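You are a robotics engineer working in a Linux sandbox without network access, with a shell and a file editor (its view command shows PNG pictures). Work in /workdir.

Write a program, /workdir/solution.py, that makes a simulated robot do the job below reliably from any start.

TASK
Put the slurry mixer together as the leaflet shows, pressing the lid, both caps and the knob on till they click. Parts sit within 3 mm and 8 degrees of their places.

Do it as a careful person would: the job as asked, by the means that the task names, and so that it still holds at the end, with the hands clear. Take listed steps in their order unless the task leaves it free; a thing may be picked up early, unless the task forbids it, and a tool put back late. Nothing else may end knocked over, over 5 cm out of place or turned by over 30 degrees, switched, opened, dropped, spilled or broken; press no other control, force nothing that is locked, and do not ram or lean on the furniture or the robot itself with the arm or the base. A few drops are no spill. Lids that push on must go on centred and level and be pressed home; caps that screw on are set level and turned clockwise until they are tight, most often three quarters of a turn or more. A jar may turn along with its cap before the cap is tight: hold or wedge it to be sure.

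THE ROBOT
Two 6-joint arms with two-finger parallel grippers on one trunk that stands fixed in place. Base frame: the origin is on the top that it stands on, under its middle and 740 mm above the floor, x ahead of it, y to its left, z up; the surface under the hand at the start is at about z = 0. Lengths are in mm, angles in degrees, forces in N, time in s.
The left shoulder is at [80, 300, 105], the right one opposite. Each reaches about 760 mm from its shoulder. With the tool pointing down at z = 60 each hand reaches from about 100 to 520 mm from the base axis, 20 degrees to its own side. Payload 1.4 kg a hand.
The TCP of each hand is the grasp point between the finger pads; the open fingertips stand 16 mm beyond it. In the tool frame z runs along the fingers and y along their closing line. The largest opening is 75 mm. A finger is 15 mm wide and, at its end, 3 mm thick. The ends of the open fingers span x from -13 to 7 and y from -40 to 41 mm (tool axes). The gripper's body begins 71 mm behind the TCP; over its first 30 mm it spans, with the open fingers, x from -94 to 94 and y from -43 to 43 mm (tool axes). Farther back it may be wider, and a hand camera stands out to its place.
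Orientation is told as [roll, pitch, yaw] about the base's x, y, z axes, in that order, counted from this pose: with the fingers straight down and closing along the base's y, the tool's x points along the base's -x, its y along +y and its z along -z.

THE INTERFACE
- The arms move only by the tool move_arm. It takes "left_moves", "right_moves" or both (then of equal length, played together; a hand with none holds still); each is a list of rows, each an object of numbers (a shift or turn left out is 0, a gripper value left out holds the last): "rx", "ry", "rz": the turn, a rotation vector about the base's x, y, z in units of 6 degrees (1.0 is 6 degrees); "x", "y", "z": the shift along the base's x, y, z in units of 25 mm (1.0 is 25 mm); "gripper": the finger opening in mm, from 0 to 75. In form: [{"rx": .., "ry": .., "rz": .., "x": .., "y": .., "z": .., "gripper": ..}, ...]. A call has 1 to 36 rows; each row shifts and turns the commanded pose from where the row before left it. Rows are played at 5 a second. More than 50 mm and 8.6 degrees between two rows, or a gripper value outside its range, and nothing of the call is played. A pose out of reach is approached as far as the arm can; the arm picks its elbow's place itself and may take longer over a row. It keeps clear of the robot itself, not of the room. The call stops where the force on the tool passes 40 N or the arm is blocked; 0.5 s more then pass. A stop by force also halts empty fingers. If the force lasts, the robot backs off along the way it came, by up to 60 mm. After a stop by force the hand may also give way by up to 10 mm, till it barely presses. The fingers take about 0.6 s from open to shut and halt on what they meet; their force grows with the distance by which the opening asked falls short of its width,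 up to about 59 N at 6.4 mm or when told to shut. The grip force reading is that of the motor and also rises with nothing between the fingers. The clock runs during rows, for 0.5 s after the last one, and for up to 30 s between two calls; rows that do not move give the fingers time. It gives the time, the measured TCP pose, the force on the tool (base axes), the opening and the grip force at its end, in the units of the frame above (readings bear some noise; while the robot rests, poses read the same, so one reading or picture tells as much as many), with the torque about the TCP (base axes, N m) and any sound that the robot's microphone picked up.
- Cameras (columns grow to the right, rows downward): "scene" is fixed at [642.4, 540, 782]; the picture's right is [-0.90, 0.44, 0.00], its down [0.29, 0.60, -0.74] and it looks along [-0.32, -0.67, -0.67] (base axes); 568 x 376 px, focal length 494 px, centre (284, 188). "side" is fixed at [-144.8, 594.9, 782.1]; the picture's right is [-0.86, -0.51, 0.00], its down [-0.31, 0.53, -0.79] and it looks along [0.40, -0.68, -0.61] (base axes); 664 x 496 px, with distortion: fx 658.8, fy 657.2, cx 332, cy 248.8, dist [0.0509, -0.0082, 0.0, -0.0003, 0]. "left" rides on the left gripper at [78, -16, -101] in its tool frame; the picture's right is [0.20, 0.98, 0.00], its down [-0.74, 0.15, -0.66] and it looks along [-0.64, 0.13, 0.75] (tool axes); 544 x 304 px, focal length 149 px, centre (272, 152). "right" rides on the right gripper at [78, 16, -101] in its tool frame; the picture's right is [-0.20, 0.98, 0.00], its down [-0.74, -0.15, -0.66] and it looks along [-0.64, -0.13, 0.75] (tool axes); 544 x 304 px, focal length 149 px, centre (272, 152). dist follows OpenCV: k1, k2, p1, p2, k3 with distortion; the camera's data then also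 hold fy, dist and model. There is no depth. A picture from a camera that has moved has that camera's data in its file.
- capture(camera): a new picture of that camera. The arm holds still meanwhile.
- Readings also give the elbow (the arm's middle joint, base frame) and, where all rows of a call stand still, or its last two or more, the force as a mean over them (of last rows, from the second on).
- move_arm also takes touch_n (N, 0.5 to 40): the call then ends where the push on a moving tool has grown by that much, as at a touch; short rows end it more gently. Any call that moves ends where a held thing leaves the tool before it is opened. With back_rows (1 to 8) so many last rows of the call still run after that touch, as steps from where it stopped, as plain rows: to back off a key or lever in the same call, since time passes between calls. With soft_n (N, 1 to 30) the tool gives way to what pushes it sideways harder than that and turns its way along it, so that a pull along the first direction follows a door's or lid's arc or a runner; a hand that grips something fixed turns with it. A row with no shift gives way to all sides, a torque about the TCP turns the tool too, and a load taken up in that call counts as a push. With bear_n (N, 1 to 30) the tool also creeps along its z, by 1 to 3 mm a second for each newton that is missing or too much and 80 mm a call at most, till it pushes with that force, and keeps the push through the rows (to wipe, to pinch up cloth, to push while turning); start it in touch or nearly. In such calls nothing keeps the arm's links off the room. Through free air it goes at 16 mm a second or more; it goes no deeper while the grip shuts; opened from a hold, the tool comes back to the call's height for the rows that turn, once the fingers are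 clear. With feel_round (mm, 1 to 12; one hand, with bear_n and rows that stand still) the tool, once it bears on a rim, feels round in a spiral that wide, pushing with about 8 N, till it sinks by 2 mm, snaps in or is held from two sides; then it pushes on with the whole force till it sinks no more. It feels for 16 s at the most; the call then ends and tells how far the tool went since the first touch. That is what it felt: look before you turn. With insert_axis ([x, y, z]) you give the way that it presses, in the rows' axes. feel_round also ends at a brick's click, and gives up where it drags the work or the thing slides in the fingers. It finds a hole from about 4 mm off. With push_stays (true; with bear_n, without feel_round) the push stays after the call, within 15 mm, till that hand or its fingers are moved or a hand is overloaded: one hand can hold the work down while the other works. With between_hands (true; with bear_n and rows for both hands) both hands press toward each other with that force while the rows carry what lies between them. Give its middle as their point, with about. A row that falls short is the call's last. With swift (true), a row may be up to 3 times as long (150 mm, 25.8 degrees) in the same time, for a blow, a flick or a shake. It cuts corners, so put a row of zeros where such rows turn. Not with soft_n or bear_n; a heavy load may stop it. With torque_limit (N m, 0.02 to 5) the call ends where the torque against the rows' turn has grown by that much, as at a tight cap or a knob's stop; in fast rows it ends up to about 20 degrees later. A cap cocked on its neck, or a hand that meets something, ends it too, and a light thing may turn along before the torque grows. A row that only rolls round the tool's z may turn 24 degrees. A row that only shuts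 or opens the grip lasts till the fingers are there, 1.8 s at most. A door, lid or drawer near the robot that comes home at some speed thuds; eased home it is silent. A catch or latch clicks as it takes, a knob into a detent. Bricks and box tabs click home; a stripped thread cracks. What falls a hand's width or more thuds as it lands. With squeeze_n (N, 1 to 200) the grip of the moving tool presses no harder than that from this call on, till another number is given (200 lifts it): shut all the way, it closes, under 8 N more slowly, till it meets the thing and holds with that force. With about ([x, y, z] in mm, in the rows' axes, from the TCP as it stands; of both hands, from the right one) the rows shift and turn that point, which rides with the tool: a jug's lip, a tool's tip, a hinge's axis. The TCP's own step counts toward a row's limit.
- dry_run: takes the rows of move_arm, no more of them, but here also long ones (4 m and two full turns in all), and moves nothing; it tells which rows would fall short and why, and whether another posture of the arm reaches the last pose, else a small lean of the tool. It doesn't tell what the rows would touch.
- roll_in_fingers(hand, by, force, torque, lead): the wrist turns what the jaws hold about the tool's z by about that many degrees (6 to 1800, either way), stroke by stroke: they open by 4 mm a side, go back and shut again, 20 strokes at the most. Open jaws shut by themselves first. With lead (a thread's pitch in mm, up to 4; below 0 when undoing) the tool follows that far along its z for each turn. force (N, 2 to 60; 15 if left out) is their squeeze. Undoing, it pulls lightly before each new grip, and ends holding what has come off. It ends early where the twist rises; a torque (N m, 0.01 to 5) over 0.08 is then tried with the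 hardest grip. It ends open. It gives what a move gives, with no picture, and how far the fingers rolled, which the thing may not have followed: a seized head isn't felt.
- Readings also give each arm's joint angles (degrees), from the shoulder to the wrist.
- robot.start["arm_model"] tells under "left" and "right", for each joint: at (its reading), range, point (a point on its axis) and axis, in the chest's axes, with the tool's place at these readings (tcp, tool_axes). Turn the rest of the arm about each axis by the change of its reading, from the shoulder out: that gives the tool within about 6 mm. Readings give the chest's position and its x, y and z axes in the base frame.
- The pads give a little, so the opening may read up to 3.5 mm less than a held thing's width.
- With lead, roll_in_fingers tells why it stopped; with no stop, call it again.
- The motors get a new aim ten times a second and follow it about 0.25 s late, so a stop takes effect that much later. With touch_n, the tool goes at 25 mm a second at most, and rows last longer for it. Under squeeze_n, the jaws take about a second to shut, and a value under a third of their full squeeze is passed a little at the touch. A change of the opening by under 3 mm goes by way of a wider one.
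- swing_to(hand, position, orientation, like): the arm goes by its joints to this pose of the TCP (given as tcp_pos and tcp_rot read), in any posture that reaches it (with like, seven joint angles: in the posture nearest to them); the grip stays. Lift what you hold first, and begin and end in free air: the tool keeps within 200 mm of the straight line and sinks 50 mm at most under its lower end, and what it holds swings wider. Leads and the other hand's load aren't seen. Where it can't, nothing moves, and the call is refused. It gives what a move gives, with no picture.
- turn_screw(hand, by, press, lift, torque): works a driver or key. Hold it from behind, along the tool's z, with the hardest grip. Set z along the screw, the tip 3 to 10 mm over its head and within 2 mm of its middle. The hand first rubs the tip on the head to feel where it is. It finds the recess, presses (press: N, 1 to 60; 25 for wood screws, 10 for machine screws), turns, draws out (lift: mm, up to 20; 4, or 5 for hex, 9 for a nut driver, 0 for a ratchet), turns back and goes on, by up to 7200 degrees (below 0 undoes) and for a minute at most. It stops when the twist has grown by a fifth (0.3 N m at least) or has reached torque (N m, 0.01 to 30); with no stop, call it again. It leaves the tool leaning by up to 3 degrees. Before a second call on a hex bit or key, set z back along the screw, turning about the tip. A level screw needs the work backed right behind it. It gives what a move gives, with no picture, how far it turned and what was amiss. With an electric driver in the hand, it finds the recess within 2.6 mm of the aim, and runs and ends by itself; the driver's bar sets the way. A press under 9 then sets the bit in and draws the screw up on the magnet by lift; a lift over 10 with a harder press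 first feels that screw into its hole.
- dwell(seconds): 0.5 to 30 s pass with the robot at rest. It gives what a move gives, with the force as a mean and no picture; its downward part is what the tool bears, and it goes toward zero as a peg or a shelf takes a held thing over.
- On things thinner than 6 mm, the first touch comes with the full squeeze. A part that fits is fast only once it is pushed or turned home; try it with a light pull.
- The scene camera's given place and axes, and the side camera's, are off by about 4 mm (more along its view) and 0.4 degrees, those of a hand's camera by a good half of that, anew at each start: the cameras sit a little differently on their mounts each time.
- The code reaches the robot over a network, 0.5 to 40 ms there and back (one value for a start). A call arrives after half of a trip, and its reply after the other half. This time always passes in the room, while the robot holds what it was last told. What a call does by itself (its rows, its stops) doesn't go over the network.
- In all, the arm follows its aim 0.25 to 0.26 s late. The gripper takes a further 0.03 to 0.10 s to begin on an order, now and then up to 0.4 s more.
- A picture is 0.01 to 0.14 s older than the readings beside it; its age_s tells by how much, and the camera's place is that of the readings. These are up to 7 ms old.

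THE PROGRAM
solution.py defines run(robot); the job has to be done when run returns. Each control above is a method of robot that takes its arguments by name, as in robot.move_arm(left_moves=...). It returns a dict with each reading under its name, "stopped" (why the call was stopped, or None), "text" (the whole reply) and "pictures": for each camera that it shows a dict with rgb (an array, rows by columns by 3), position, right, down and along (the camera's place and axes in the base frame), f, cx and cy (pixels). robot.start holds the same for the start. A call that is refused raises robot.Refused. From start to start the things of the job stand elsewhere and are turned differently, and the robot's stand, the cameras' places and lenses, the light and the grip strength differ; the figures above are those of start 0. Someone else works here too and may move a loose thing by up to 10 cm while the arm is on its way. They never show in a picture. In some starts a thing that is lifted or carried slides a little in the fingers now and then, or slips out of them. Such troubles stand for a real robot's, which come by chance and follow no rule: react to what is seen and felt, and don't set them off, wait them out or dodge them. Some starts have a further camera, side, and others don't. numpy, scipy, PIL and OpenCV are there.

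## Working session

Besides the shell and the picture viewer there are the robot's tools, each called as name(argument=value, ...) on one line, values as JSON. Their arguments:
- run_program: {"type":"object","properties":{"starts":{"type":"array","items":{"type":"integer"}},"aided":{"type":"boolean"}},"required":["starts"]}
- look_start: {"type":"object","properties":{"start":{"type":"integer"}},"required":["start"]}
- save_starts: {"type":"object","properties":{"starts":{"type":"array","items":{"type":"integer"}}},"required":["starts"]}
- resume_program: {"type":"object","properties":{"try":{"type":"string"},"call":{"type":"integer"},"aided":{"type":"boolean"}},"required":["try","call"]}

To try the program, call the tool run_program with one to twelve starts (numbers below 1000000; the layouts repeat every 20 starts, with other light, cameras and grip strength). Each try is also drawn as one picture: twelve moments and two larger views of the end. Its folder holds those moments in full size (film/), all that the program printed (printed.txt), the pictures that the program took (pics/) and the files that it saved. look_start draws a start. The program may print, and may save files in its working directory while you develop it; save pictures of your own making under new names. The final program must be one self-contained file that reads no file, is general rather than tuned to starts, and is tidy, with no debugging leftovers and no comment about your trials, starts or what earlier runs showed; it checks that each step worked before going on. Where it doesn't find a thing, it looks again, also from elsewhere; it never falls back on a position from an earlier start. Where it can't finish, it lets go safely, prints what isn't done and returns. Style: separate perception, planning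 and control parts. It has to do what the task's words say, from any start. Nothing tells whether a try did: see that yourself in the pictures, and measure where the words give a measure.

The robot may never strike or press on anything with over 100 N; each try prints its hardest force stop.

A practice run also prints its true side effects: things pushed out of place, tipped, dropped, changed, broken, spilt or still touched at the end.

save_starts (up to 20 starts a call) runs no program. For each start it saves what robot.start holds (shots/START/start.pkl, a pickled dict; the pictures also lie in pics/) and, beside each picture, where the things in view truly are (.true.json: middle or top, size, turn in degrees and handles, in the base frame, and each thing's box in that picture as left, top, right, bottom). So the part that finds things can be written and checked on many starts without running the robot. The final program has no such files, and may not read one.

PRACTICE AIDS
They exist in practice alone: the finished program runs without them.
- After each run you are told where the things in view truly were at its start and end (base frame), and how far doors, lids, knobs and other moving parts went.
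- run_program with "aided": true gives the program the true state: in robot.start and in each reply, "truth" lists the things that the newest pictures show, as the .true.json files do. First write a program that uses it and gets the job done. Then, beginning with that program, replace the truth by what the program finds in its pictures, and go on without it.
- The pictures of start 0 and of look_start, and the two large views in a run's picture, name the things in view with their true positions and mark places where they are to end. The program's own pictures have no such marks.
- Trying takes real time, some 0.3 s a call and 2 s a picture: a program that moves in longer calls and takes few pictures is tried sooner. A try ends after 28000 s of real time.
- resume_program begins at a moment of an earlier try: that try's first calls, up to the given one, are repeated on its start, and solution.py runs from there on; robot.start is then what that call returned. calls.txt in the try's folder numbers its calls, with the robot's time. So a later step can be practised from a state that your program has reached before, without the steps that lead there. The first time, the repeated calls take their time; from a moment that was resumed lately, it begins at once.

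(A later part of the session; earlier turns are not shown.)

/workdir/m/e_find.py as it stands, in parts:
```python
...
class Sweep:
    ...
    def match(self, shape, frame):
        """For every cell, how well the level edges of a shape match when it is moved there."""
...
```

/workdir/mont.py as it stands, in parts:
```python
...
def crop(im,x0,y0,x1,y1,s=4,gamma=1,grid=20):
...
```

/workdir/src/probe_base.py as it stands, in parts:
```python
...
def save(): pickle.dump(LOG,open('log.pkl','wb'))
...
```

run_program(starts=[300,301,302,303,304,305,306,307,308,309])

```text
start 300: the program ran to its end; ended at 1146 s after 485 calls; force stops 0; side effects: none; picture: runs/040_start300/film.png
truly, at the start (base frame, mm): mixer jug middle [241.0, -196.0, 55.0], turned -107.0 degrees; square shaft middle [465.0, 19.0, 81.0], turned -84.0 degrees; wire beater middle [136.0, -25.0, 15.0], turned -157.0 degrees; beater spacer middle [467.0, 116.0, 6.0], turned 41.0 degrees; wire beater middle [367.0, 26.0, 15.0], turned -46.0 degrees; shaft bush middle [455.0, -137.0, 12.0], turned 134.0 degrees; mixer crank middle [376.0, -103.0, 12.0], turned 79.0 degrees; mixer lid middle [398.0, -235.0, 13.0], turned -73.0 degrees; shaft cap middle [497.0, -213.0, 8.0], turned -129.0 degrees; crank knob middle [235.0, -33.0, 14.0], turned -84.0 degrees; spout cap middle [491.0, -321.0, 8.0], turned 17.0 degrees; broccoli crown middle [386.0, 279.0, 29.0], turned -146.0 degrees; broccoli crown middle [386.0, 207.0, 29.0], turned -99.0 degrees; pineapple chunk middle [312.0, 279.0, 18.0], turned -177.0 degrees; pineapple chunk middle [313.0, 206.0, 18.0], turned -130.0 degrees; vegetable board middle [314.0, 207.0, 5.0], turned -90.0 degrees
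truly, at the end (base frame, mm): mixer jug middle [241.0, -196.0, 55.0], turned -107.0 degrees; square shaft middle [248.0, -177.0, 83.0], turned -17.0 degrees; wire beater middle [248.0, -176.0, 44.0], turned 163.0 degrees; beater spacer middle [248.0, -177.0, 65.0], turned -17.0 degrees; wire beater middle [248.0, -177.0, 86.0], turned -107.0 degrees; shaft bush middle [247.0, -177.0, 126.0], turned 164.0 degrees; mixer crank middle [243.0, -197.0, 150.0], turned -107.0 degrees; mixer lid middle [247.0, -177.0, 115.0], turned -106.0 degrees; shaft cap middle [248.0, -178.0, 158.0], turned -115.0 degrees; crank knob middle [236.0, -219.0, 159.0], turned -124.0 degrees; spout cap middle [214.0, -167.0, 123.0], turned 38.0 degrees; pineapple chunk middle [312.0, 279.0, 18.0], turned -177.0 degrees; broccoli crown middle [386.0, 279.0, 29.0], turned -146.0 degrees; mushroom cap middle [242.0, 279.0, 21.0], turned 121.0 degrees; pineapple chunk middle [313.0, 206.0, 18.0], turned -130.0 degrees; broccoli crown middle [386.0, 207.0, 29.0], turned -99.0 degrees
The mixer is put together.

start 301: the program ran to its end; ended at 1080 s after 481 calls; force stops 0; side effects: none; picture: runs/040_start301/film.png
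truly, at the start (base frame, mm): mixer jug middle [356.0, -135.0, 55.0], turned -90.0 degrees; square shaft middle [468.0, -10.0, 81.0], turned -95.0 degrees; wire beater middle [184.0, -87.0, 15.0], turned -106.0 degrees; beater spacer middle [306.0, -251.0, 6.0], turned 53.0 degrees; wire beater middle [288.0, 13.0, 15.0], turned -94.0 degrees; shaft bush middle [482.0, -225.0, 12.0], turned -23.0 degrees; mixer crank middle [409.0, -288.0, 12.0], turned -150.0 degrees; mixer lid middle [206.0, -257.0, 13.0], turned -116.0 degrees; shaft cap middle [120.0, 48.0, 8.0], turned -12.0 degrees; crank knob middle [377.0, -15.0, 14.0], turned 129.0 degrees; spout cap middle [438.0, -97.0, 8.0], turned -129.0 degrees; broccoli crown middle [386.0, 279.0, 29.0], turned -146.0 degrees; broccoli crown middle [386.0, 207.0, 29.0], turned -99.0 degrees; pineapple chunk middle [312.0, 279.0, 18.0], turned -177.0 degrees; pineapple chunk middle [313.0, 206.0, 18.0], turned -130.0 degrees; vegetable board middle [314.0, 207.0, 5.0], turned -90.0 degrees
truly, at the end (base frame, mm): mixer jug middle [356.0, -135.0, 55.0], turned -90.0 degrees; square shaft middle [355.0, -115.0, 83.0], turned -90.0 degrees; wire beater middle [355.0, -114.0, 85.0], turned -91.0 degrees; beater spacer middle [356.0, -115.0, 65.0], turned 89.0 degrees; wire beater middle [356.0, -114.0, 44.0], turned -89.0 degrees; shaft bush middle [356.0, -115.0, 126.0], turned 1.0 degrees; mixer crank middle [354.0, -134.0, 150.0], turned -91.0 degrees; mixer lid middle [356.0, -115.0, 115.0], turned -90.0 degrees; shaft cap middle [355.0, -115.0, 158.0], turned -58.0 degrees; crank knob middle [354.0, -157.0, 160.0], turned 169.0 degrees; spout cap middle [322.0, -115.0, 123.0], turned -106.0 degrees; pineapple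 chunk middle [312.0, 279.0, 18.0], turned -177.0 degrees; broccoli crown middle [386.0, 279.0, 29.0], turned -146.0 degrees; mushroom cap middle [242.0, 279.0, 21.0], turned 121.0 degrees; pineapple chunk middle [313.0, 206.0, 18.0], turned -130.0 degrees; broccoli crown middle [386.0, 207.0, 29.0], turned -99.0 degrees
The mixer is put together.

start 302: the program ran to its end; ended at 1197 s after 632 calls; force stops 0; side effects: none; picture: runs/040_start302/film.png
truly, at the start (base frame, mm): mixer jug middle [439.0, -149.0, 55.0], turned 114.0 degrees; square shaft middle [471.0, -11.0, 81.0], turned -67.0 degrees; wire beater middle [191.0, -73.0, 15.0], turned -79.0 degrees; beater spacer middle [125.0, -242.0, 6.0], turned 92.0 degrees; wire beater middle [364.0, 13.0, 15.0], turned -58.0 degrees; shaft bush middle [311.0, -111.0, 12.0], turned -148.0 degrees; mixer crank middle [311.0, -290.0, 12.0], turned -89.0 degrees; mixer lid middle [435.0, -316.0, 13.0], turned 112.0 degrees; shaft cap middle [248.0, -147.0, 8.0], turned -37.0 degrees; crank knob middle [168.0, -225.0, 14.0], turned 119.0 degrees; spout cap middle [266.0, 42.0, 8.0], turned -59.0 degrees; broccoli crown middle [386.0, 279.0, 29.0], turned -146.0 degrees; broccoli crown middle [386.0, 207.0, 29.0], turned -99.0 degrees; pineapple chunk middle [312.0, 279.0, 18.0], turned -177.0 degrees; pineapple chunk middle [313.0, 206.0, 18.0], turned -130.0 degrees; vegetable board middle [314.0, 207.0, 5.0], turned -90.0 degrees
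truly, at the end (base frame, mm): mixer jug middle [440.0, -149.0, 55.0], turned 114.0 degrees; square shaft middle [448.0, -167.0, 83.0], turned -65.0 degrees; wire beater middle [448.0, -167.0, 43.0], turned -159.0 degrees; beater spacer middle [448.0, -167.0, 65.0], turned 18.0 degrees; wire beater middle [448.0, -167.0, 85.0], turned -67.0 degrees; shaft bush middle [448.0, -167.0, 126.0], turned -158.0 degrees; mixer crank middle [439.0, -149.0, 150.0], turned 115.0 degrees; mixer lid middle [448.0, -167.0, 115.0], turned 116.0 degrees; shaft cap middle [448.0, -167.0, 158.0], turned -48.0 degrees; crank knob middle [430.0, -128.0, 160.0], turned 149.0 degrees; spout cap middle [479.0, -152.0, 123.0], turned -101.0 degrees; pineapple chunk middle [312.0, 279.0, 18.0], turned -177.0 degrees; broccoli crown middle [386.0, 279.0, 29.0], turned -146.0 degrees; pineapple chunk middle [313.0, 206.0, 18.0], turned -130.0 degrees; broccoli crown middle [386.0, 207.0, 29.0], turned -99.0 degrees; mushroom cap middle [242.0, 207.0, 21.0], turned 168.0 degrees
Setback with the spacer: there is no way to grasp it
The mixer is put together.

start 303: the program ran to its end; ended at 963 s after 433 calls; force stops 0; side effects: none; picture: runs/040_start303/film.png
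truly, at the start (base frame, mm): mixer jug middle [360.0, -135.0, 55.0], turned -90.0 degrees; square shaft middle [479.0, -51.0, 81.0], turned -89.0 degrees; wire beater middle [205.0, -5.0, 15.0], turned -66.0 degrees; beater spacer middle [196.0, -137.0, 6.0], turned 168.0 degrees; wire beater middle [378.0, 33.0, 15.0], turned -77.0 degrees; shaft bush middle [167.0, -236.0, 12.0], turned -55.0 degrees; mixer crank middle [261.0, -121.0, 12.0], turned -163.0 degrees; mixer lid middle [348.0, -284.0, 13.0], turned -7.0 degrees; shaft cap middle [484.0, -202.0, 8.0], turned 123.0 degrees; crank knob middle [85.0, -134.0, 14.0], turned -43.0 degrees; spout cap middle [219.0, -222.0, 8.0], turned -74.0 degrees; broccoli crown middle [386.0, 279.0, 29.0], turned -146.0 degrees; broccoli crown middle [386.0, 207.0, 29.0], turned -99.0 degrees; pineapple chunk middle [312.0, 279.0, 18.0], turned -177.0 degrees; pineapple chunk middle [313.0, 206.0, 18.0], turned -130.0 degrees; vegetable board middle [314.0, 207.0, 5.0], turned -90.0 degrees
truly, at the end (base frame, mm): mixer jug middle [360.0, -135.0, 55.0], turned -90.0 degrees; square shaft middle [360.0, -115.0, 83.0], turned -89.0 degrees; wire beater middle [360.0, -114.0, 85.0], turned -89.0 degrees; beater spacer middle [360.0, -115.0, 65.0], turned 180.0 degrees; wire beater middle [359.0, -115.0, 43.0], turned -91.0 degrees; shaft bush middle [360.0, -115.0, 126.0], turned 0.0 degrees; mixer crank middle [359.0, -134.0, 150.0], turned -90.0 degrees; mixer lid middle [360.0, -115.0, 115.0], turned -90.0 degrees; shaft cap middle [359.0, -115.0, 158.0], turned 139.0 degrees; crank knob middle [359.0, -157.0, 160.0], turned -67.0 degrees; spout cap middle [326.0, -115.0, 123.0], turned -37.0 degrees; broccoli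 crown middle [386.0, 279.0, 29.0], turned -146.0 degrees; mushroom cap middle [242.0, 279.0, 21.0], turned 121.0 degrees; pineapple chunk middle [313.0, 206.0, 18.0], turned -130.0 degrees; broccoli crown middle [386.0, 207.0, 29.0], turned -99.0 degrees; mushroom cap middle [242.0, 207.0, 21.0], turned 168.0 degrees
The mixer is put together.

start 304: the program ran to its end; ended at 2183 s after 892 calls; force stops 0; side effects: none; picture: runs/040_start304/film.png
truly, at the start (base frame, mm): mixer jug middle [445.0, -138.0, 55.0], turned -100.0 degrees; square shaft middle [416.0, 8.0, 81.0], turned -79.0 degrees; wire beater middle [126.0, -144.0, 15.0], turned 165.0 degrees; beater spacer middle [256.0, -145.0, 6.0], turned 0.0 degrees; wire beater middle [326.0, 39.0, 15.0], turned -6.0 degrees; shaft bush middle [270.0, -45.0, 12.0], turned -85.0 degrees; mixer crank middle [233.0, -262.0, 12.0], turned 109.0 degrees; mixer lid middle [346.0, -287.0, 13.0], turned -99.0 degrees; shaft cap middle [135.0, -240.0, 8.0], turned 41.0 degrees; crank knob middle [330.0, -123.0, 14.0], turned 34.0 degrees; spout cap middle [491.0, -326.0, 8.0], turned 77.0 degrees; broccoli crown middle [386.0, 279.0, 29.0], turned -146.0 degrees; broccoli crown middle [386.0, 207.0, 29.0], turned -99.0 degrees; pineapple chunk middle [312.0, 279.0, 18.0], turned -177.0 degrees; pineapple chunk middle [313.0, 206.0, 18.0], turned -130.0 degrees; vegetable board middle [314.0, 207.0, 5.0], turned -90.0 degrees
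truly, at the end (base frame, mm): mixer jug middle [445.0, -138.0, 55.0], turned -101.0 degrees; square shaft middle [449.0, -118.0, 83.0], turned -99.0 degrees; wire beater middle [449.0, -118.0, 43.0], turned 81.0 degrees; beater spacer middle [448.0, -118.0, 65.0], turned -8.0 degrees; wire beater middle [449.0, -118.0, 85.0], turned -7.0 degrees; shaft bush middle [449.0, -118.0, 126.0], turned -101.0 degrees; mixer crank middle [281.0, -250.0, 9.0], turned -13.0 degrees; mixer lid middle [449.0, -118.0, 115.0], turned -101.0 degrees; shaft cap middle [135.0, -240.0, 8.0], turned 41.0 degrees; crank knob middle [330.0, -123.0, 14.0], turned 34.0 degrees; spout cap middle [415.0, -112.0, 123.0], turned 104.0 degrees; pineapple chunk middle [312.0, 279.0, 18.0], turned -177.0 degrees; broccoli crown middle [386.0, 279.0, 29.0], turned -146.0 degrees; mushroom cap middle [242.0, 279.0, 21.0], turned 121.0 degrees; pineapple chunk middle [313.0, 206.0, 18.0], turned -130.0 degrees; broccoli crown middle [386.0, 207.0, 29.0], turned -99.0 degrees
Setback with the crank: the fingers did not close on it
Setback with the crank: the fingers did not close on it
Setback with the crank: the fingers did not close on it
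Setback with the crank: the fingers did not close on it
Setback with the crank: the fingers did not close on it
Setback with the crank: the fingers did not close on it
Setback with the crank: the fingers did not close on it
Setback with the crank: the fingers did not close on it
Setback with the crank: the fingers did not close on it
Setback with the crank: the fingers did not close on it
Setback with the crank: the fingers did not close on it
Setback with the crank: stopped in row 11 (right hand): the held thing left the tool; the commanded pose is now the measured one
Stopped: not found: crank. Not put on: crank, shaft cap, knob

start 305: the program ran to its end; ended at 1088 s after 462 calls; force stops 0; side effects: none; picture: runs/040_start305/film.png
truly, at the start (base frame, mm): mixer jug middle [357.0, -224.0, 55.0], turned -94.0 degrees; square shaft middle [473.0, -46.0, 81.0], turned -98.0 degrees; wire beater middle [155.0, -130.0, 15.0], turned -25.0 degrees; beater spacer middle [483.0, -160.0, 6.0], turned -63.0 degrees; wire beater middle [285.0, -73.0, 15.0], turned -29.0 degrees; shaft bush middle [121.0, -448.0, 12.0], turned 140.0 degrees; mixer crank middle [191.0, -380.0, 12.0], turned -10.0 degrees; mixer lid middle [395.0, -384.0, 13.0], turned 169.0 degrees; shaft cap middle [307.0, -322.0, 8.0], turned -89.0 degrees; crank knob middle [381.0, -104.0, 14.0], turned 13.0 degrees; spout cap middle [265.0, -290.0, 8.0], turned 45.0 degrees; skewer rack middle [361.0, 345.0, 94.0], turned -90.0 degrees; broccoli crown middle [386.0, 179.0, 29.0], turned -146.0 degrees; pineapple chunk middle [312.0, 179.0, 18.0], turned -177.0 degrees; steel skewer middle [411.0, 483.0, 90.0], turned -90.0 degrees; broccoli crown middle [386.0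, 107.0, 29.0], turned -99.0 degrees
truly, at the end (base frame, mm): mixer jug middle [357.0, -224.0, 55.0], turned -94.0 degrees; square shaft middle [358.0, -205.0, 83.0], turned -94.0 degrees; wire beater middle [359.0, -204.0, 44.0], turned -93.0 degrees; beater spacer middle [358.0, -204.0, 65.0], turned -4.0 degrees; wire beater middle [358.0, -204.0, 86.0], turned -3.0 degrees; shaft bush middle [358.0, -205.0, 126.0], turned -93.0 degrees; mixer crank middle [355.0, -225.0, 150.0], turned -95.0 degrees; mixer lid middle [359.0, -205.0, 115.0], turned -94.0 degrees; shaft cap middle [357.0, -205.0, 158.0], turned -86.0 degrees; crank knob middle [353.0, -247.0, 159.0], turned 27.0 degrees; spout cap middle [325.0, -202.0, 123.0], turned 70.0 degrees; skewer rack middle [361.0, 345.0, 94.0], turned -90.0 degrees; broccoli crown middle [386.0, 179.0, 29.0], turned -146.0 degrees; mushroom cap middle [242.0, 179.0, 21.0], turned 121.0 degrees; steel skewer middle [411.0, 483.0, 90.0], turned -90.0 degrees; pineapple chunk middle [313.0, 106.0, 18.0], turned -130.0 degrees
The mixer is put together.

start 306: the program ran to its end; ended at 1161 s after 481 calls; force stops 0; side effects: none; picture: runs/040_start306/film.png
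truly, at the start (base frame, mm): mixer jug middle [372.0, -133.0, 55.0], turned -88.0 degrees; square shaft middle [471.0, 53.0, 81.0], turned -80.0 degrees; wire beater middle [251.0, -42.0, 15.0], turned -14.0 degrees; beater spacer middle [470.0, -105.0, 6.0], turned -144.0 degrees; wire beater middle [367.0, 26.0, 15.0], turned -166.0 degrees; shaft bush middle [290.0, -194.0, 12.0], turned -69.0 degrees; mixer crank middle [168.0, -223.0, 12.0], turned 48.0 degrees; mixer lid middle [450.0, -284.0, 13.0], turned -178.0 degrees; shaft cap middle [291.0, -236.0, 8.0], turned -170.0 degrees; crank knob middle [364.0, -306.0, 14.0], turned 34.0 degrees; spout cap middle [246.0, 49.0, 8.0], turned 28.0 degrees; broccoli crown middle [386.0, 279.0, 29.0], turned -146.0 degrees; broccoli crown middle [386.0, 207.0, 29.0], turned -99.0 degrees; pineapple chunk middle [312.0, 279.0, 18.0], turned -177.0 degrees; pineapple chunk middle [313.0, 206.0, 18.0], turned -130.0 degrees; vegetable board middle [314.0, 207.0, 5.0], turned -90.0 degrees
truly, at the end (base frame, mm): mixer jug middle [371.0, -133.0, 55.0], turned -88.0 degrees; square shaft middle [370.0, -113.0, 83.0], turned -88.0 degrees; wire beater middle [371.0, -113.0, 43.0], turned 2.0 degrees; beater spacer middle [371.0, -113.0, 65.0], turned 3.0 degrees; wire beater middle [370.0, -113.0, 85.0], turned -179.0 degrees; shaft bush middle [370.0, -113.0, 126.0], turned -85.0 degrees; mixer crank middle [370.0, -133.0, 150.0], turned -89.0 degrees; mixer lid middle [371.0, -113.0, 115.0], turned -88.0 degrees; shaft cap middle [370.0, -113.0, 158.0], turned -162.0 degrees; crank knob middle [371.0, -156.0, 160.0], turned 62.0 degrees; spout cap middle [337.0, -114.0, 123.0], turned 0.0 degrees; pineapple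 chunk middle [312.0, 279.0, 18.0], turned -177.0 degrees; broccoli crown middle [386.0, 279.0, 29.0], turned -146.0 degrees; pineapple chunk middle [313.0, 206.0, 18.0], turned -130.0 degrees; broccoli crown middle [386.0, 207.0, 29.0], turned -99.0 degrees; mushroom cap middle [242.0, 207.0, 21.0], turned 168.0 degrees
The mixer is put together.

start 307: the program ran to its end; ended at 1285 s after 535 calls; force stops 0; side effects: none; picture: runs/040_start307/film.png
truly, at the start (base frame, mm): mixer jug middle [348.0, -127.0, 55.0], turned -160.0 degrees; square shaft middle [461.0, -2.0, 81.0], turned -67.0 degrees; wire beater middle [187.0, 29.0, 15.0], turned 172.0 degrees; beater spacer middle [205.0, -310.0, 6.0], turned 176.0 degrees; wire beater middle [324.0, 19.0, 15.0], turned 61.0 degrees; shaft bush middle [154.0, -318.0, 12.0], turned 97.0 degrees; mixer crank middle [146.0, -69.0, 12.0], turned 56.0 degrees; mixer lid middle [326.0, -287.0, 13.0], turned -132.0 degrees; shaft cap middle [214.0, -94.0, 8.0], turned -87.0 degrees; crank knob middle [181.0, -144.0, 14.0], turned -143.0 degrees; spout cap middle [80.0, -181.0, 8.0], turned 8.0 degrees; broccoli crown middle [386.0, 279.0, 29.0], turned -146.0 degrees; broccoli crown middle [386.0, 207.0, 29.0], turned -99.0 degrees; pineapple chunk middle [312.0, 279.0, 18.0], turned -177.0 degrees; pineapple chunk middle [313.0, 206.0, 18.0], turned -130.0 degrees; vegetable board middle [314.0, 207.0, 5.0], turned -90.0 degrees
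truly, at the end (base frame, mm): mixer jug middle [348.0, -127.0, 55.0], turned -160.0 degrees; square shaft middle [367.0, -120.0, 83.0], turned -67.0 degrees; wire beater middle [367.0, -119.0, 44.0], turned 112.0 degrees; beater spacer middle [367.0, -120.0, 65.0], turned -68.0 degrees; wire beater middle [367.0, -120.0, 85.0], turned 110.0 degrees; shaft bush middle [367.0, -120.0, 126.0], turned -158.0 degrees; mixer crank middle [349.0, -126.0, 150.0], turned -161.0 degrees; mixer lid middle [366.0, -120.0, 115.0], turned -159.0 degrees; shaft cap middle [367.0, -120.0, 158.0], turned -110.0 degrees; crank knob middle [327.0, -133.0, 160.0], turned -150.0 degrees; spout cap middle [354.0, -88.0, 123.0], turned 101.0 degrees; pineapple chunk middle [312.0, 279.0, 18.0], turned -177.0 degrees; broccoli crown middle [386.0, 279.0, 29.0], turned -146.0 degrees; mushroom cap middle [242.0, 279.0, 21.0], turned 121.0 degrees; pineapple chunk middle [313.0, 206.0, 18.0], turned -130.0 degrees; broccoli crown middle [386.0, 207.0, 29.0], turned -99.0 degrees
Setback with the crank: stopped in row 11 (right hand): the held thing left the tool; the commanded pose is now the measured one
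The mixer is put together.

start 308: the program ran to its end; ended at 1223 s after 543 calls; force stops 0; side effects: none; picture: runs/040_start308/film.png
truly, at the start (base frame, mm): mixer jug middle [373.0, -123.0, 55.0], turned 75.0 degrees; square shaft middle [467.0, 46.0, 81.0], turned -90.0 degrees; wire beater middle [120.0, 3.0, 15.0], turned 97.0 degrees; beater spacer middle [399.0, 31.0, 6.0], turned -78.0 degrees; wire beater middle [130.0, -106.0, 15.0], turned -17.0 degrees; shaft bush middle [273.0, -140.0, 12.0], turned -56.0 degrees; mixer crank middle [125.0, -196.0, 12.0], turned 40.0 degrees; mixer lid middle [343.0, -288.0, 13.0], turned 95.0 degrees; shaft cap middle [214.0, -136.0, 8.0], turned 180.0 degrees; crank knob middle [239.0, 48.0, 14.0], turned -177.0 degrees; spout cap middle [233.0, -235.0, 8.0], turned -179.0 degrees; broccoli crown middle [386.0, 279.0, 29.0], turned -146.0 degrees; broccoli crown middle [386.0, 207.0, 29.0], turned -99.0 degrees; pineapple chunk middle [312.0, 279.0, 18.0], turned -177.0 degrees; pineapple chunk middle [313.0, 206.0, 18.0], turned -130.0 degrees; vegetable board middle [314.0, 207.0, 5.0], turned -90.0 degrees
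truly, at the end (base frame, mm): mixer jug middle [373.0, -123.0, 55.0], turned 76.0 degrees; square shaft middle [368.0, -143.0, 83.0], turned -106.0 degrees; wire beater middle [369.0, -142.0, 86.0], turned 74.0 degrees; beater spacer middle [368.0, -142.0, 65.0], turned -106.0 degrees; wire beater middle [368.0, -142.0, 44.0], turned -15.0 degrees; shaft bush middle [368.0, -142.0, 126.0], turned -109.0 degrees; mixer crank middle [374.0, -124.0, 150.0], turned 76.0 degrees; mixer lid middle [368.0, -142.0, 115.0], turned 75.0 degrees; shaft cap middle [369.0, -143.0, 158.0], turned 165.0 degrees; crank knob middle [379.0, -102.0, 160.0], turned 172.0 degrees; spout cap middle [401.0, -151.0, 123.0], turned 161.0 degrees; pineapple chunk middle [312.0, 279.0, 18.0], turned -177.0 degrees; broccoli crown middle [386.0, 279.0, 29.0], turned -146.0 degrees; mushroom cap middle [242.0, 279.0, 21.0], turned 121.0 degrees; pineapple chunk middle [313.0, 206.0, 18.0], turned -130.0 degrees; broccoli crown middle [386.0, 207.0, 29.0], turned -99.0 degrees
Setback with the bush: it does not go on
The mixer is put together.

start 309: the program ran to its end; ended at 1064 s after 486 calls; force stops 0; side effects: none; picture: runs/040_start309/film.png
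truly, at the start (base frame, mm): mixer jug middle [334.0, -122.0, 55.0], turned -92.0 degrees; square shaft middle [466.0, 0.0, 81.0], turned -90.0 degrees; wire beater middle [242.0, 41.0, 15.0], turned -101.0 degrees; beater spacer middle [258.0, -162.0, 6.0], turned -22.0 degrees; wire beater middle [368.0, 31.0, 15.0], turned -66.0 degrees; shaft bush middle [194.0, -311.0, 12.0], turned -42.0 degrees; mixer crank middle [436.0, -140.0, 12.0], turned 55.0 degrees; mixer lid middle [387.0, -300.0, 13.0], turned 43.0 degrees; shaft cap middle [141.0, -47.0, 8.0], turned 113.0 degrees; crank knob middle [176.0, -97.0, 14.0], turned 123.0 degrees; spout cap middle [125.0, -213.0, 8.0], turned 95.0 degrees; broccoli crown middle [386.0, 279.0, 29.0], turned -146.0 degrees; broccoli crown middle [386.0, 207.0, 29.0], turned -99.0 degrees; pineapple chunk middle [312.0, 279.0, 18.0], turned -177.0 degrees; pineapple chunk middle [313.0, 206.0, 18.0], turned -130.0 degrees; vegetable board middle [314.0, 207.0, 5.0], turned -90.0 degrees
truly, at the end (base frame, mm): mixer jug middle [334.0, -122.0, 55.0], turned -92.0 degrees; square shaft middle [335.0, -103.0, 83.0], turned -93.0 degrees; wire beater middle [335.0, -102.0, 44.0], turned -91.0 degrees; beater spacer middle [336.0, -102.0, 65.0], turned -3.0 degrees; wire beater middle [336.0, -102.0, 86.0], turned -2.0 degrees; shaft bush middle [335.0, -103.0, 126.0], turned -93.0 degrees; mixer crank middle [335.0, -123.0, 150.0], turned -93.0 degrees; mixer lid middle [335.0, -102.0, 115.0], turned -92.0 degrees; shaft cap middle [335.0, -103.0, 158.0], turned 81.0 degrees; crank knob middle [334.0, -146.0, 159.0], turned 93.0 degrees; spout cap middle [301.0, -101.0, 123.0], turned -107.0 degrees; pineapple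 chunk middle [312.0, 279.0, 18.0], turned -177.0 degrees; broccoli crown middle [386.0, 279.0, 29.0], turned -146.0 degrees; mushroom cap middle [242.0, 279.0, 21.0], turned 121.0 degrees; pineapple chunk middle [313.0, 206.0, 18.0], turned -130.0 degrees; broccoli crown middle [386.0, 207.0, 29.0], turned -99.0 degrees
The mixer is put together.
```

View /workdir/runs/040_start304/film.png

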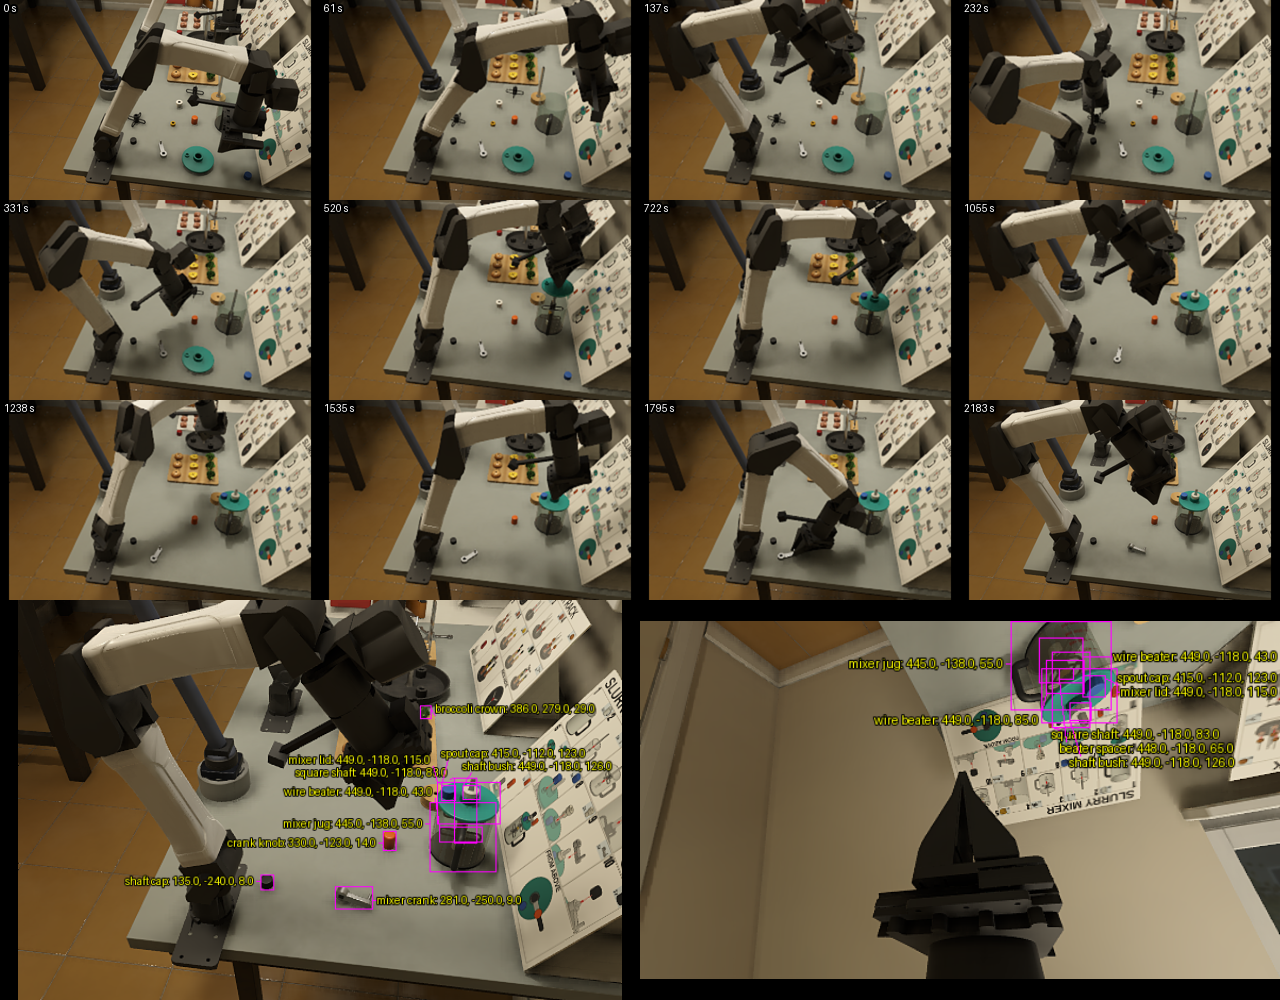

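```bash
cd /workdir && cp -r m bak/m11 && cp solution.py bak/solution_m11.py && ls runs/040_start304 && ls runs/040_start304/pics | wc -l && sed -n 330,420p runs/040_start304/calls.txt | cut -c1-200
```

```text
calls.txt
film
film.png
pics
printed.txt
solution.py
740
330 772.5 s move_arm
331 776.2 s move_arm
332 776.2 s dry_run
333 782.8 s move_arm
334 785.9 s move_arm
335 785.9 s capture
336 791.9 s move_arm
337 791.9 s capture
338 795.6 s move_arm
339 795.6 s capture
340 800.2 s move_arm
341 800.2 s capture
342 803.9 s move_arm
343 804.0 s capture
344 808.7 s move_arm
345 808.7 s capture
346 813.3 s move_arm
347 813.3 s capture
348 818.0 s move_arm
349 818.0 s capture
350 822.0 s move_arm
351 822.0 s capture
352 827.5 s move_arm
353 827.6 s capture
354 832.1 s move_arm
355 832.1 s capture
356 836.7 s move_arm
357 836.7 s capture
358 840.6 s move_arm
359 840.6 s capture
360 846.4 s move_arm
361 858.1 s dry_run
362 862.4 s move_arm
363 862.4 s capture
364 866.8 s move_arm
365 866.8 s capture
366 870.3 s move_arm
367 870.3 s capture
368 873.7 s move_arm
369 875.4 s move_arm
370 876.9 s move_arm
371 880.9 s move_arm
372 880.9 s dry_run
373 887.0 s move_arm
374 890.1 s move_arm
375 890.2 s capture
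376 896.1 s move_arm
377 896.1 s capture
378 899.9 s move_arm
379 899.9 s capture
380 904.4 s move_arm
381 904.5 s capture
382 908.4 s move_arm
383 908.4 s capture
384 913.2 s move_arm
385 913.2 s capture
386 917.7 s move_arm
387 917.7 s capture
388 922.5 s move_arm
389 922.5 s capture
390 926.4 s move_arm
391 926.5 s capture
392 932.0 s move_arm
393 932.0 s capture
394 936.6 s move_arm
395 936.7 s capture
396 941.0 s move_arm
397 941.0 s capture
398 945.0 s move_arm
399 945.0 s capture
400 950.7 s move_arm
401 962.1 s dry_run
402 966.3 s move_arm
403 966.3 s capture
404 970.7 s move_arm
405 970.7 s capture
406 974.3 s move_arm
407 974.3 s capture
408 977.9 s move_arm
409 979.4 s move_arm
410 980.9 s move_arm
411 984.6 s move_arm
412 984.7 s dry_run
413 990.8 s move_arm
414 994.0 s move_arm
415 994.0 s capture
416 1000.0 s move_arm
417 1000.0 s capture
418 1003.8 s move_arm
419 1003.8 s capture
420 1008.3 s move_arm
```

```bash
cd /workdir && python3 - <<'EOF'
import re
L=[l.split() for l in open('runs/040_start304/calls.txt') if re.match(r'\d',l)]
n=0
for l in L:
    if l[3]=='capture': n+=1
    if 315<=int(l[0])<=335 or 360<=int(l[0])<=372: print(l,n)
EOF
ls runs/040_start304/pics | grep png | sed -n 140,175p | tr '\n' ' '; grep -n "CRANK" m/c_build.py m/b_shapes.py m/e_find.py m/f_scene.py m/d_view.py
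```

```text
['315', '741.2', 's', 'move_arm'] 133
['316', '744.8', 's', 'move_arm'] 133
['317', '744.8', 's', 'capture'] 134
['318', '744.8', 's', 'capture'] 135
['319', '745.4', 's', 'dry_run'] 135
['320', '751.1', 's', 'move_arm'] 135
['321', '753.1', 's', 'dry_run'] 135
['322', '757.7', 's', 'move_arm'] 135
['323', '757.7', 's', 'capture'] 136
['324', '762.3', 's', 'move_arm'] 136
['325', '762.3', 's', 'capture'] 137
['326', '766.0', 's', 'move_arm'] 137
['327', '766.1', 's', 'capture'] 138
['328', '769.4', 's', 'move_arm'] 138
['329', '770.9', 's', 'move_arm'] 138
['330', '772.5', 's', 'move_arm'] 138
['331', '776.2', 's', 'move_arm'] 138
['332', '776.2', 's', 'dry_run'] 138
['333', '782.8', 's', 'move_arm'] 138
['334', '785.9', 's', 'move_arm'] 138
['335', '785.9', 's', 'capture'] 139
['360', '846.4', 's', 'move_arm'] 151
['361', '858.1', 's', 'dry_run'] 151
['362', '862.4', 's', 'move_arm'] 151
['363', '862.4', 's', 'capture'] 152
['364', '866.8', 's', 'move_arm'] 152
['365', '866.8', 's', 'capture'] 153
['366', '870.3', 's', 'move_arm'] 153
['367', '870.3', 's', 'capture'] 154
['368', '873.7', 's', 'move_arm'] 154
['369', '875.4', 's', 'move_arm'] 154
['370', '876.9', 's', 'move_arm'] 154
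['371', '880.9', 's', 'move_arm'] 154
['372', '880.9', 's', 'dry_run'] 154
365_right.png 368_right.png 370_right.png 378_right.png 380_right.png 382_right.png 384_right.png 387_right.png 389_right.png 391_right.png 393_right.png 395_right.png 397_right.png 399_right.png 401_right.png 403_right.png 408_right.png 410_right.png 412_right.png 420_right.png 423_right.png 425_right.png 427_right.png 429_right.png 431_right.png 433_right.png 435_right.png 437_right.png 439_right.png 441_right.png 443_right.png 446_right.png 450_right.png 452_right.png 454_right.png 462_right.png m/b_shapes.py:107:AXIS, SPOUT, CRANK_PIN = (0.0, 0.0), (0.0, -34.0), (42.0, 0.0)
m/b_shapes.py:146:    crank = Shape().drum(10.7, 0.8, 12.0).square(SQUARE_HOLE, 12.0).drum(2.8, 7.5, 24.0, CRANK_PIN)
m/b_shapes.py:194:CRANK = Kind("crank", crank_shape(), METAL, ring(3, 4) + (25, 0, 0), 360, 24, Waist(7.5, 24, 6, CRANK_PIN))
m/b_shapes.py:216:    Step(CRANK, SHAFT, (0, 0, 114.5), [0.2, 0.2, 0.3, 0.5, 3, 3], [Gate(SHAFT, AXIS, SHAFT_TOP, 115)], False),
m/b_shapes.py:218:    Step(KNOB, CRANK, (*CRANK_PIN, 7.5), SNUG, [Gate(CRANK, CRANK_PIN, 24, 8)], True),
m/f_scene.py:66:        for faint in ([], [STAND, JUG, SHAFT_CAP, BUSH, CRANK], []):
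m/f_scene.py:157:        slack = [2, 0, 0.4 * (waist.high - waist.low), 0, 3 if part.kind is SHAFT else 8, 5 * (part.kind is CRANK)]
m/f_scene.py:182:        _note('watch', *[f'{t.kind.name} {presence(views, t, self.things):.2f} {t.shift.value}' for t in things if t.kind in (JUG, SHAFT, LID, CRANK) or t.parent is self.right])
m/f_scene.py:203:            if thing.kind in (BEATER, CRANK):
```

```bash
cd /workdir && ls runs/040_start304/pics | grep png | sed -n 120,143p | tr '\n' ' '; sed -n 140,156p m/b_shapes.py; sed -n 178,221p m/b_shapes.py; cat m/f_scene.py
```

```text
321_right.png 323_right.png 328_right.png 331_right.png 334_left.png 335_right.png 337_left.png 338_right.png 341_left.png 342_right.png 344_left.png 345_right.png 348_left.png 349_right.png 352_left.png 353_right.png 355_left.png 356_right.png 359_left.png 360_right.png 365_right.png 368_right.png 370_right.png 378_right.png         for r in (14, 23, 33):
            beater.bulk(2 + r / 16, 0, 18.5, r * arm[:2])
    return beater


def crank_shape():
    crank = Shape().drum(10.7, 0.8, 12.0).square(SQUARE_HOLE, 12.0).drum(2.8, 7.5, 24.0, CRANK_PIN)
    for z in (0.8, 7.5):
        crank.line((10, 7, z), (43.3, 7, z)).line((10, -7, z), (43.3, -7, z))
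        crank.circle(7, z, (43.3, 0), (-90, 90))
    for x in (16, 25, 34, 43):
        crank.bulk(7.5, 0, 7.5, (x, 0))
    end = 7 * heading(np.arange(-90, 91, 30)) + (43.3, 0, 0)
    return crank.prism(np.r_[end, [(0, 7, 0), (0, -7, 0)]], 0.8, 7.5)


def lid_shape():


def ring(radius, z):
    return radius * heading(np.arange(0, 360, 45)) + z * UP


JUG = Kind("jug", jug_shape(), CLEAR, ring(7, 20), 360, 110, None)
STAND = Kind("shaft stand", Shape().drum(27.9, 0.8, 21.5), WOOD, ring(20, 15), 0, 22, None)
SHAFT = Kind("shaft", shaft_shape(), METAL, np.outer(range(10, 130, 15), UP), 90, 135, Waist(92, 135, 8))
BEATER = Kind("beater", beater_shape(), BLACK, ring(4, 18), 90, 30, Waist(17, 30, 17))
SPACER = Kind("spacer", Shape().drum(8.7, 0.8, 11.8).square(SQUARE_HOLE, 11.8),
              YELLOW, ring(6, 5), 90, 12, Waist(0, 12, 17))
LID = Kind("lid", lid_shape(), TEAL, ring(25, 10), 360, 26, Waist(12, 26, 28))
SPOUT_CAP = Kind("spout cap", Shape().drum(10.35, 0.8, 14.2), BLUE, ring(5, 8), 0, 15, Waist(0, 15, 21))
BUSH = Kind("bush", Shape().drum(8.85, 0.8, 14.0).drum(12.3, 14.0, 23.4).square(SQUARE_HOLE, 23.4),
            WHITE, ring(8.5, 20), 90, 24, Waist(12.5, 24, 24))
CRANK = Kind("crank", crank_shape(), METAL, ring(3, 4) + (25, 0, 0), 360, 24, Waist(7.5, 24, 6, CRANK_PIN))
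SHAFT_CAP = Kind("shaft cap", Shape().drum(10.15, 0.8, 14.1), BLACK, ring(5, 8), 0, 15, Waist(0, 15, 21))
KNOB = Kind("knob", Shape().drum(10.6, 0.8, 26.4), ORANGE, ring(5, 14), 0, 28, Waist(8, 28, 22))
# The leans at which the parts that tumble easily can come to rest after a fall, as far as their outlines differ.
TUMBLES = {SPACER: [90], BUSH: [75, 90, 180], SPOUT_CAP: [90], SHAFT_CAP: [90], KNOB: [90]}

# A gate is a place where a part has to be lined up: on which part's axis, and from
# which height to which the part's own origin then goes down there.
Gate = namedtuple("Gate", "host at touch through")
# seat: the part's place in its host's frame. play: how far it can be off that once it sits.
Step = namedtuple("Step", "kind host seat play gates clicks")
SNUG = [0.15, 0.15, 0.3, 0.3, 0.3, 1.5]
SLACK = [0.15, 0.15, 0.3, 0.3, 0.3, 4.0]
OVER_SHAFT = Gate(SHAFT, AXIS, SHAFT_TOP, SHAFT_TOP - 16)
STEPS = [
    Step(SHAFT, JUG, (0, 0, 24), [0.3, 0.3, 0.2, 1.5, 1.5, 6], [Gate(JUG, AXIS, 42, 24)], False),
    Step(BEATER, SHAFT, (0, 0, 4.3), SLACK, [OVER_SHAFT], False),
    Step(SPACER, SHAFT, (0, 0, 34.7), SNUG, [OVER_SHAFT], False),
    Step(BEATER, SHAFT, (0, 0, 46.4), SLACK, [OVER_SHAFT], False),
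    Step(LID, JUG, (0, 0, 102.5), SNUG, [OVER_SHAFT, Gate(JUG, AXIS, 110, 102.5)], True),
    Step(SPOUT_CAP, LID, (*SPOUT, 12.5), SNUG, [Gate(LID, SPOUT, 19, 12.5)], True),
    Step(BUSH, SHAFT, (0, 0, 90.5), SNUG, [OVER_SHAFT, Gate(LID, AXIS, 25, 12)], False),
    Step(CRANK, SHAFT, (0, 0, 114.5), [0.2, 0.2, 0.3, 0.5, 3, 3], [Gate(SHAFT, AXIS, SHAFT_TOP, 115)], False),
    Step(SHAFT_CAP, SHAFT, (0, 0, 126.5), SNUG, [Gate(SHAFT, AXIS, SHAFT_TOP, 127)], True),
    Step(KNOB, CRANK, (*CRANK_PIN, 7.5), SNUG, [Gate(CRANK, CRANK_PIN, 24, 8)], True),
]


# ======================================================================
# Perception: keeping track of the scene
# ======================================================================

THERE = 0.27                                    # the least edge match of a thing that is where expected,
FAINT = 0.18                                    # and of one that is clear, tumbled or behind the jug
LOOSE = on_table(2, 4)                          # how well the pose of a part on the table is known,
IN_HAND = [1.2, 1.2, 1.2, 1.5, 1.5, 3.0]        # that of a held part,
JUG_PLAY = on_table(1.5, 2)                     # and that of the jug


class Scene:
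    """What is known of the arms and the things, kept up to date with the hands' cameras."""

    def __init__(self, robot):
        self.robot = robot
        self.left, self.right = (ArmModel(robot.start, side) for side in ("left", "right"))
        self.things = []
        self.homes = []         # places on the table where parts have stood
        self.fence = 0.0        # the leaflet stands beyond the farthest part
        self.grasped = None     # the pose that the held part had in the hand when the fingers closed
        self.alarms = 0         # how often in the present step the jug seemed to be gone

    def other(self, arm):
        return self.left if arm is self.right else self.right

    def the(self, kind):
        return next(thing for thing in self.things if thing.kind is kind)

    def mixer(self):
        """The jug and all that has been put on it."""
        return [thing for thing in self.things if thing.rests_on(self.the(JUG))]

    def held(self):
        return next((thing for thing in self.things if thing.parent is self.right), None)

    def yard(self):
        """Border lines of the area in which nothing stands but the mixer's parts."""
        return ConvexHull(np.array([*self.homes, self.right.kinematics.foot])[:, :2]).equations

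    def picture(self, arm):
        picture = self.robot.capture(camera=arm.side)["pictures"][arm.side]
        arm.read_picture(picture)
        return View(arm, picture, self.other(arm))

    def look(self, *arms):
        """Take pictures, and find from them where the hands truly are among the things that stand about."""
        views = [self.picture(arm) for arm in arms]
        standing = [thing for thing in self.things if thing is not self.held()]
        for view in views:
            realign([view], standing, view.arm.drift, self.things)
            adjust([view], standing, [view.arm.drift], self.things, (2, 1.5))
        _note('drift', *[view.arm.drift.value.round(1) for view in views])
        return views

    def calibrate(self, views):
        """Estimate the arms' errors and the poses of all things together."""
        free = self.left.errors + self.right.errors + [view.posture.play for view in views]
        adjust(views, self.things, free + [thing.shift for thing in self.things], reaches=(4, 3, 2, 1.5))

    def take_stock(self, views):
        """Find all parts in pictures from all round, and return the kinds that are missing."""
        self.things = []
        calibrate_roughly(views)
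        missing = [LID, KNOB, SPOUT_CAP, SPACER, BEATER, BEATER]
        for faint in ([], [STAND, JUG, SHAFT_CAP, BUSH, CRANK], []):
            sweep, missing = Sweep(views), missing + faint
            for kind in list(missing):
                score, thing = sweep.find(kind, self.things)
                _note('find', kind.name, float(score), thing and thing.position)
                if score > enough(kind):
                    self.things.append(thing.loosen(on_table(5, 10)))
                    missing.remove(kind)
            self.calibrate(views)
            for thing in self.things:
                self.find_turn(views, thing)
        if not missing:
            for thing in self.things:
                self.note_home(thing.loosen(JUG_PLAY if thing.kind is JUG else LOOSE))
            shaft = Thing(SHAFT).put(pose(STAND.height * UP), [0.3, 0.3, 0, 1, 1, 3], self.the(STAND))
            self.things.append(shaft)
            self.find_turn(views, shaft)
            self.fence = max(self.fence, leaflet_foot(views, self.fence, self.the(JUG).position[1]) - 5)
        return missing

    def note_home(self, thing):
        self.homes.append(thing.position * (1, 1, 0))
        self.fence = max(self.fence, thing.extent()[:, 0].max() + 12)

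    def update(self, views, sought):
        """Find anew the sought part and whatever else has been moved, and return what is still missing."""
        loose = [thing for thing in self.things if not thing.parent]
        gone = [thing for thing in loose if thing is sought or not self.confirm(best_views(views, thing, 6), thing)]
        sweep = Sweep(views, STRAY_AREA)
        for thing in list(gone):
            others = [t for t in self.things if not any(t.rests_on(lost) for lost in gone)]
            score, found = sweep.find_fallen(thing, others) if thing.fallen else sweep.find(thing.kind, others)
            _note('refind', thing.kind.name, float(score), found and (found.position, round(lean_of(found.frame()))), _truth(thing.kind.name))
            if score > enough(thing.kind) - 0.07 * thing.fallen:
                self.note_home(thing.put(*found.loosen(thing.shift.sigma).place()))
                gone.remove(thing)
                thing.fallen = lean_of(thing.frame()) > 45
                if not thing.fallen:
                    self.find_turn(views, thing)
            elif thing is sought:
                thing.fallen = thing.kind in TUMBLES
        shaft = self.the(SHAFT)
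        if shaft.parent is self.the(STAND):
            self.find_turn(views, shaft)
            gone += [] if self.confirm(best_views(views, shaft, 6), shaft) else [shaft]
        return gone

    def find_turn(self, views, thing):
        """Try a thing at all turns about its axis."""
        if thing.kind.period:
            views, origin, sigma = best_views(views, thing, 9), thing.local(), thing.shift.sigma
            turns = origin @ turned(np.arange(0, thing.kind.period, 5.0))
            best = max(turns, key=lambda turn: likeness(views, thing.put(turn, sigma, thing.parent)))
            adjust(views, [thing.put(best, sigma, thing.parent)], [thing.shift], self.things)

    def hidden(self, view, thing):
        """Whether a picture cannot show a thing well, since it is behind another or behind the jug's wall."""
        core, others = apply(thing.frame(), thing.kind.core), [t for t in self.things if t is not thing]
        sight = apply(inverse(self.the(JUG).frame()), np.linspace(view.frame()[:3, 3], core.mean(0), 200))
        return view.shows(core, others).mean() < 0.3 or JUG.shape.distance(sight).min() < 4

    def confirm(self, views, thing):
        """Fit a thing anew about where it was. If it is not there, leave it as it was and say so."""
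        before = thing.loosen().shift
        for scale in (1, 3):
            thing.loosen(scale * np.maximum(before.sigma, LOOSE))
            fit(views, thing, self.things)
            _note('confirm', thing.kind.name, float(presence(views, thing, self.things)), thing.shift.value)
            if presence(views, thing, self.things) > (FAINT if thing.fallen else THERE):
                thing.loosen(before.sigma)
                return True
            thing.shift = before
        return False

    def hold(self, part, local, sigma=IN_HAND):
        """Take a part to be in the right hand. Sigma counts from its waist, with y from finger to finger."""
        pad, beside = apply(inverse(local), [PAD, PAD + (0, 1, 0)])
        pivot = upright((*part.kind.waist.at, pad[2]), bearing(beside - pad) - 90)
        if part.kind is LID:    # its turn shows only in the spout, which a finger may hide
            sigma = [*sigma[:5], sigma[5] / 5]
        return part.put(local @ pivot, sigma, self.right, inverse(pivot))

    def refit_hold(self, views):
        """Fit the held part, allowing that it has slid along its axis or swung between the fingers."""
        def fitted(local, slack=None):
            if slack:
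                search(views, self.hold(part, local, slack), self.things, 3000)
            return fit(views, self.hold(part, part.local() if slack else local), self.things), part.local()

        part = self.held()
        was, waist = part.local(), part.kind.waist
        slack = [2, 0, 0.4 * (waist.high - waist.low), 0, 3 if part.kind is SHAFT else 8, 5 * (part.kind is CRANK)]
        stayed = fitted(was)
        moved = max(fitted(was, slack), fitted(self.grasped, slack), key=lambda result: result[0])
        _note('hold', float(stayed[0]), float(moved[0]), difference(was, stayed[1]), difference(was, moved[1]), self.right.opening)
        if moved[0] > stayed[0] + (0.05 if len(views) > 1 or part.kind is SHAFT else 0.2):
            self.hold(part, moved[1])
        else:
            self.hold(part, stayed[1] if len(views) > 1 or part.kind.period else was)
        return max(moved[0], stayed[0])

    def watch(self, views):
        """Fit the poses of the mixer and of the held part."""
        things = self.mixer() + [thing for thing in self.things if thing is self.held()]
        jug, shaft = self.the(JUG), self.the(SHAFT)
        if self.jug_match(views) < THERE + 0.08:
            realign(views, self.mixer(), jug.loosen(on_table(6, 8)).shift, self.things)
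            jug.loosen(JUG_PLAY)
        elif np.any(abs(jug.shift.value) > 1.5 * jug.shift.sigma):
            jug.loosen()
        if shaft.rests_on(jug):
            shaft.origin, shaft.shift.value[5] = shaft.origin @ turned(shaft.shift.value[5]), 0.0
            realign(views, [thing for thing in things if thing.rests_on(shaft)], shaft.shift, self.things)
        if self.held():
            search(views, self.held().loosen(), self.things, 200)
        adjust(views, self.things, [view.arm.drift for view in views] + [thing.shift for thing in things])
        _note('watch', *[f'{t.kind.name} {presence(views, t, self.things):.2f} {t.shift.value}' for t in things if t.kind in (JUG, SHAFT, LID, CRANK) or t.parent is self.right])
        _snap(views, things)
        _note('jugmatch', len(views), float(self.jug_match(views)), [round(float(self.jug_match([v])), 2) for v in views], jug.position)
        self.expect_jug(self.jug_match(views), THERE if len(views) > 1 else FAINT)

    def check_jug(self, views):
        """Make sure that the jug has not been moved, if its place is in view."""
        jug = self.the(JUG)
        if any(view.shows(apply(jug.frame(), ring(47, 1))).mean() >= 0.5 for view in views):
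            _note('checkjug', float(presence(views, jug, self.things)))
            self.expect_jug(presence(views, jug, self.things), FAINT)

    def expect_jug(self, match, least):
        """The clear jug hardly shows from some sides. Each time it had to be found anew, less of it need be seen."""
        if match < least - 0.07 * self.alarms:
            self.alarms += 1
            raise Lost("the jug is not where it was")

    def gauge(self, views):
        """Find how the beaters and the crank lie within their play on the shaft."""
        for thing in self.mixer():
            if thing.kind in (BEATER, CRANK):
                realign(views, [t for t in self.things if t.rests_on(thing)], thing.shift, self.things)
        adjust(views, self.things, [view.arm.drift for view in views] + [thing.shift for thing in self.mixer()])
        _snap(views, self.mixer()[::-1])

    def jug_match(self, views):
        return max(presence(views, thing, self.things) for thing in self.mixer() if thing.kind in (JUG, LID))

    def heights(self, views, part):
        """How much it looks as if a part of the mixer were on its seat, and each millimetre above it."""
        scores = likeness(views, part, self.things, part.shift.value + np.outer(range(60), np.eye(6)[2]))
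        _note('sits', part.kind.name, float(presence(views, part, self.things)), scores[:8], scores[4:].max())
        return scores
```

```bash
cd /workdir && python3 - <<'EOF'
from PIL import Image
import glob
P='runs/040_start304/pics/'
names=['365','368','370','408','410','412','450','452','454']
W=Image.new('RGB',(544*3,480*3))
for i,n in enumerate(names):
    im=Image.open(P+n+'_right.png').crop((272-90,152-100,272+91,152+60)).resize((544,480),Image.LANCZOS)
    W.paste(im,(544*(i%3),480*(i//3)))
W.save('v/a.png')
EOF
```

```text
(no output)
```

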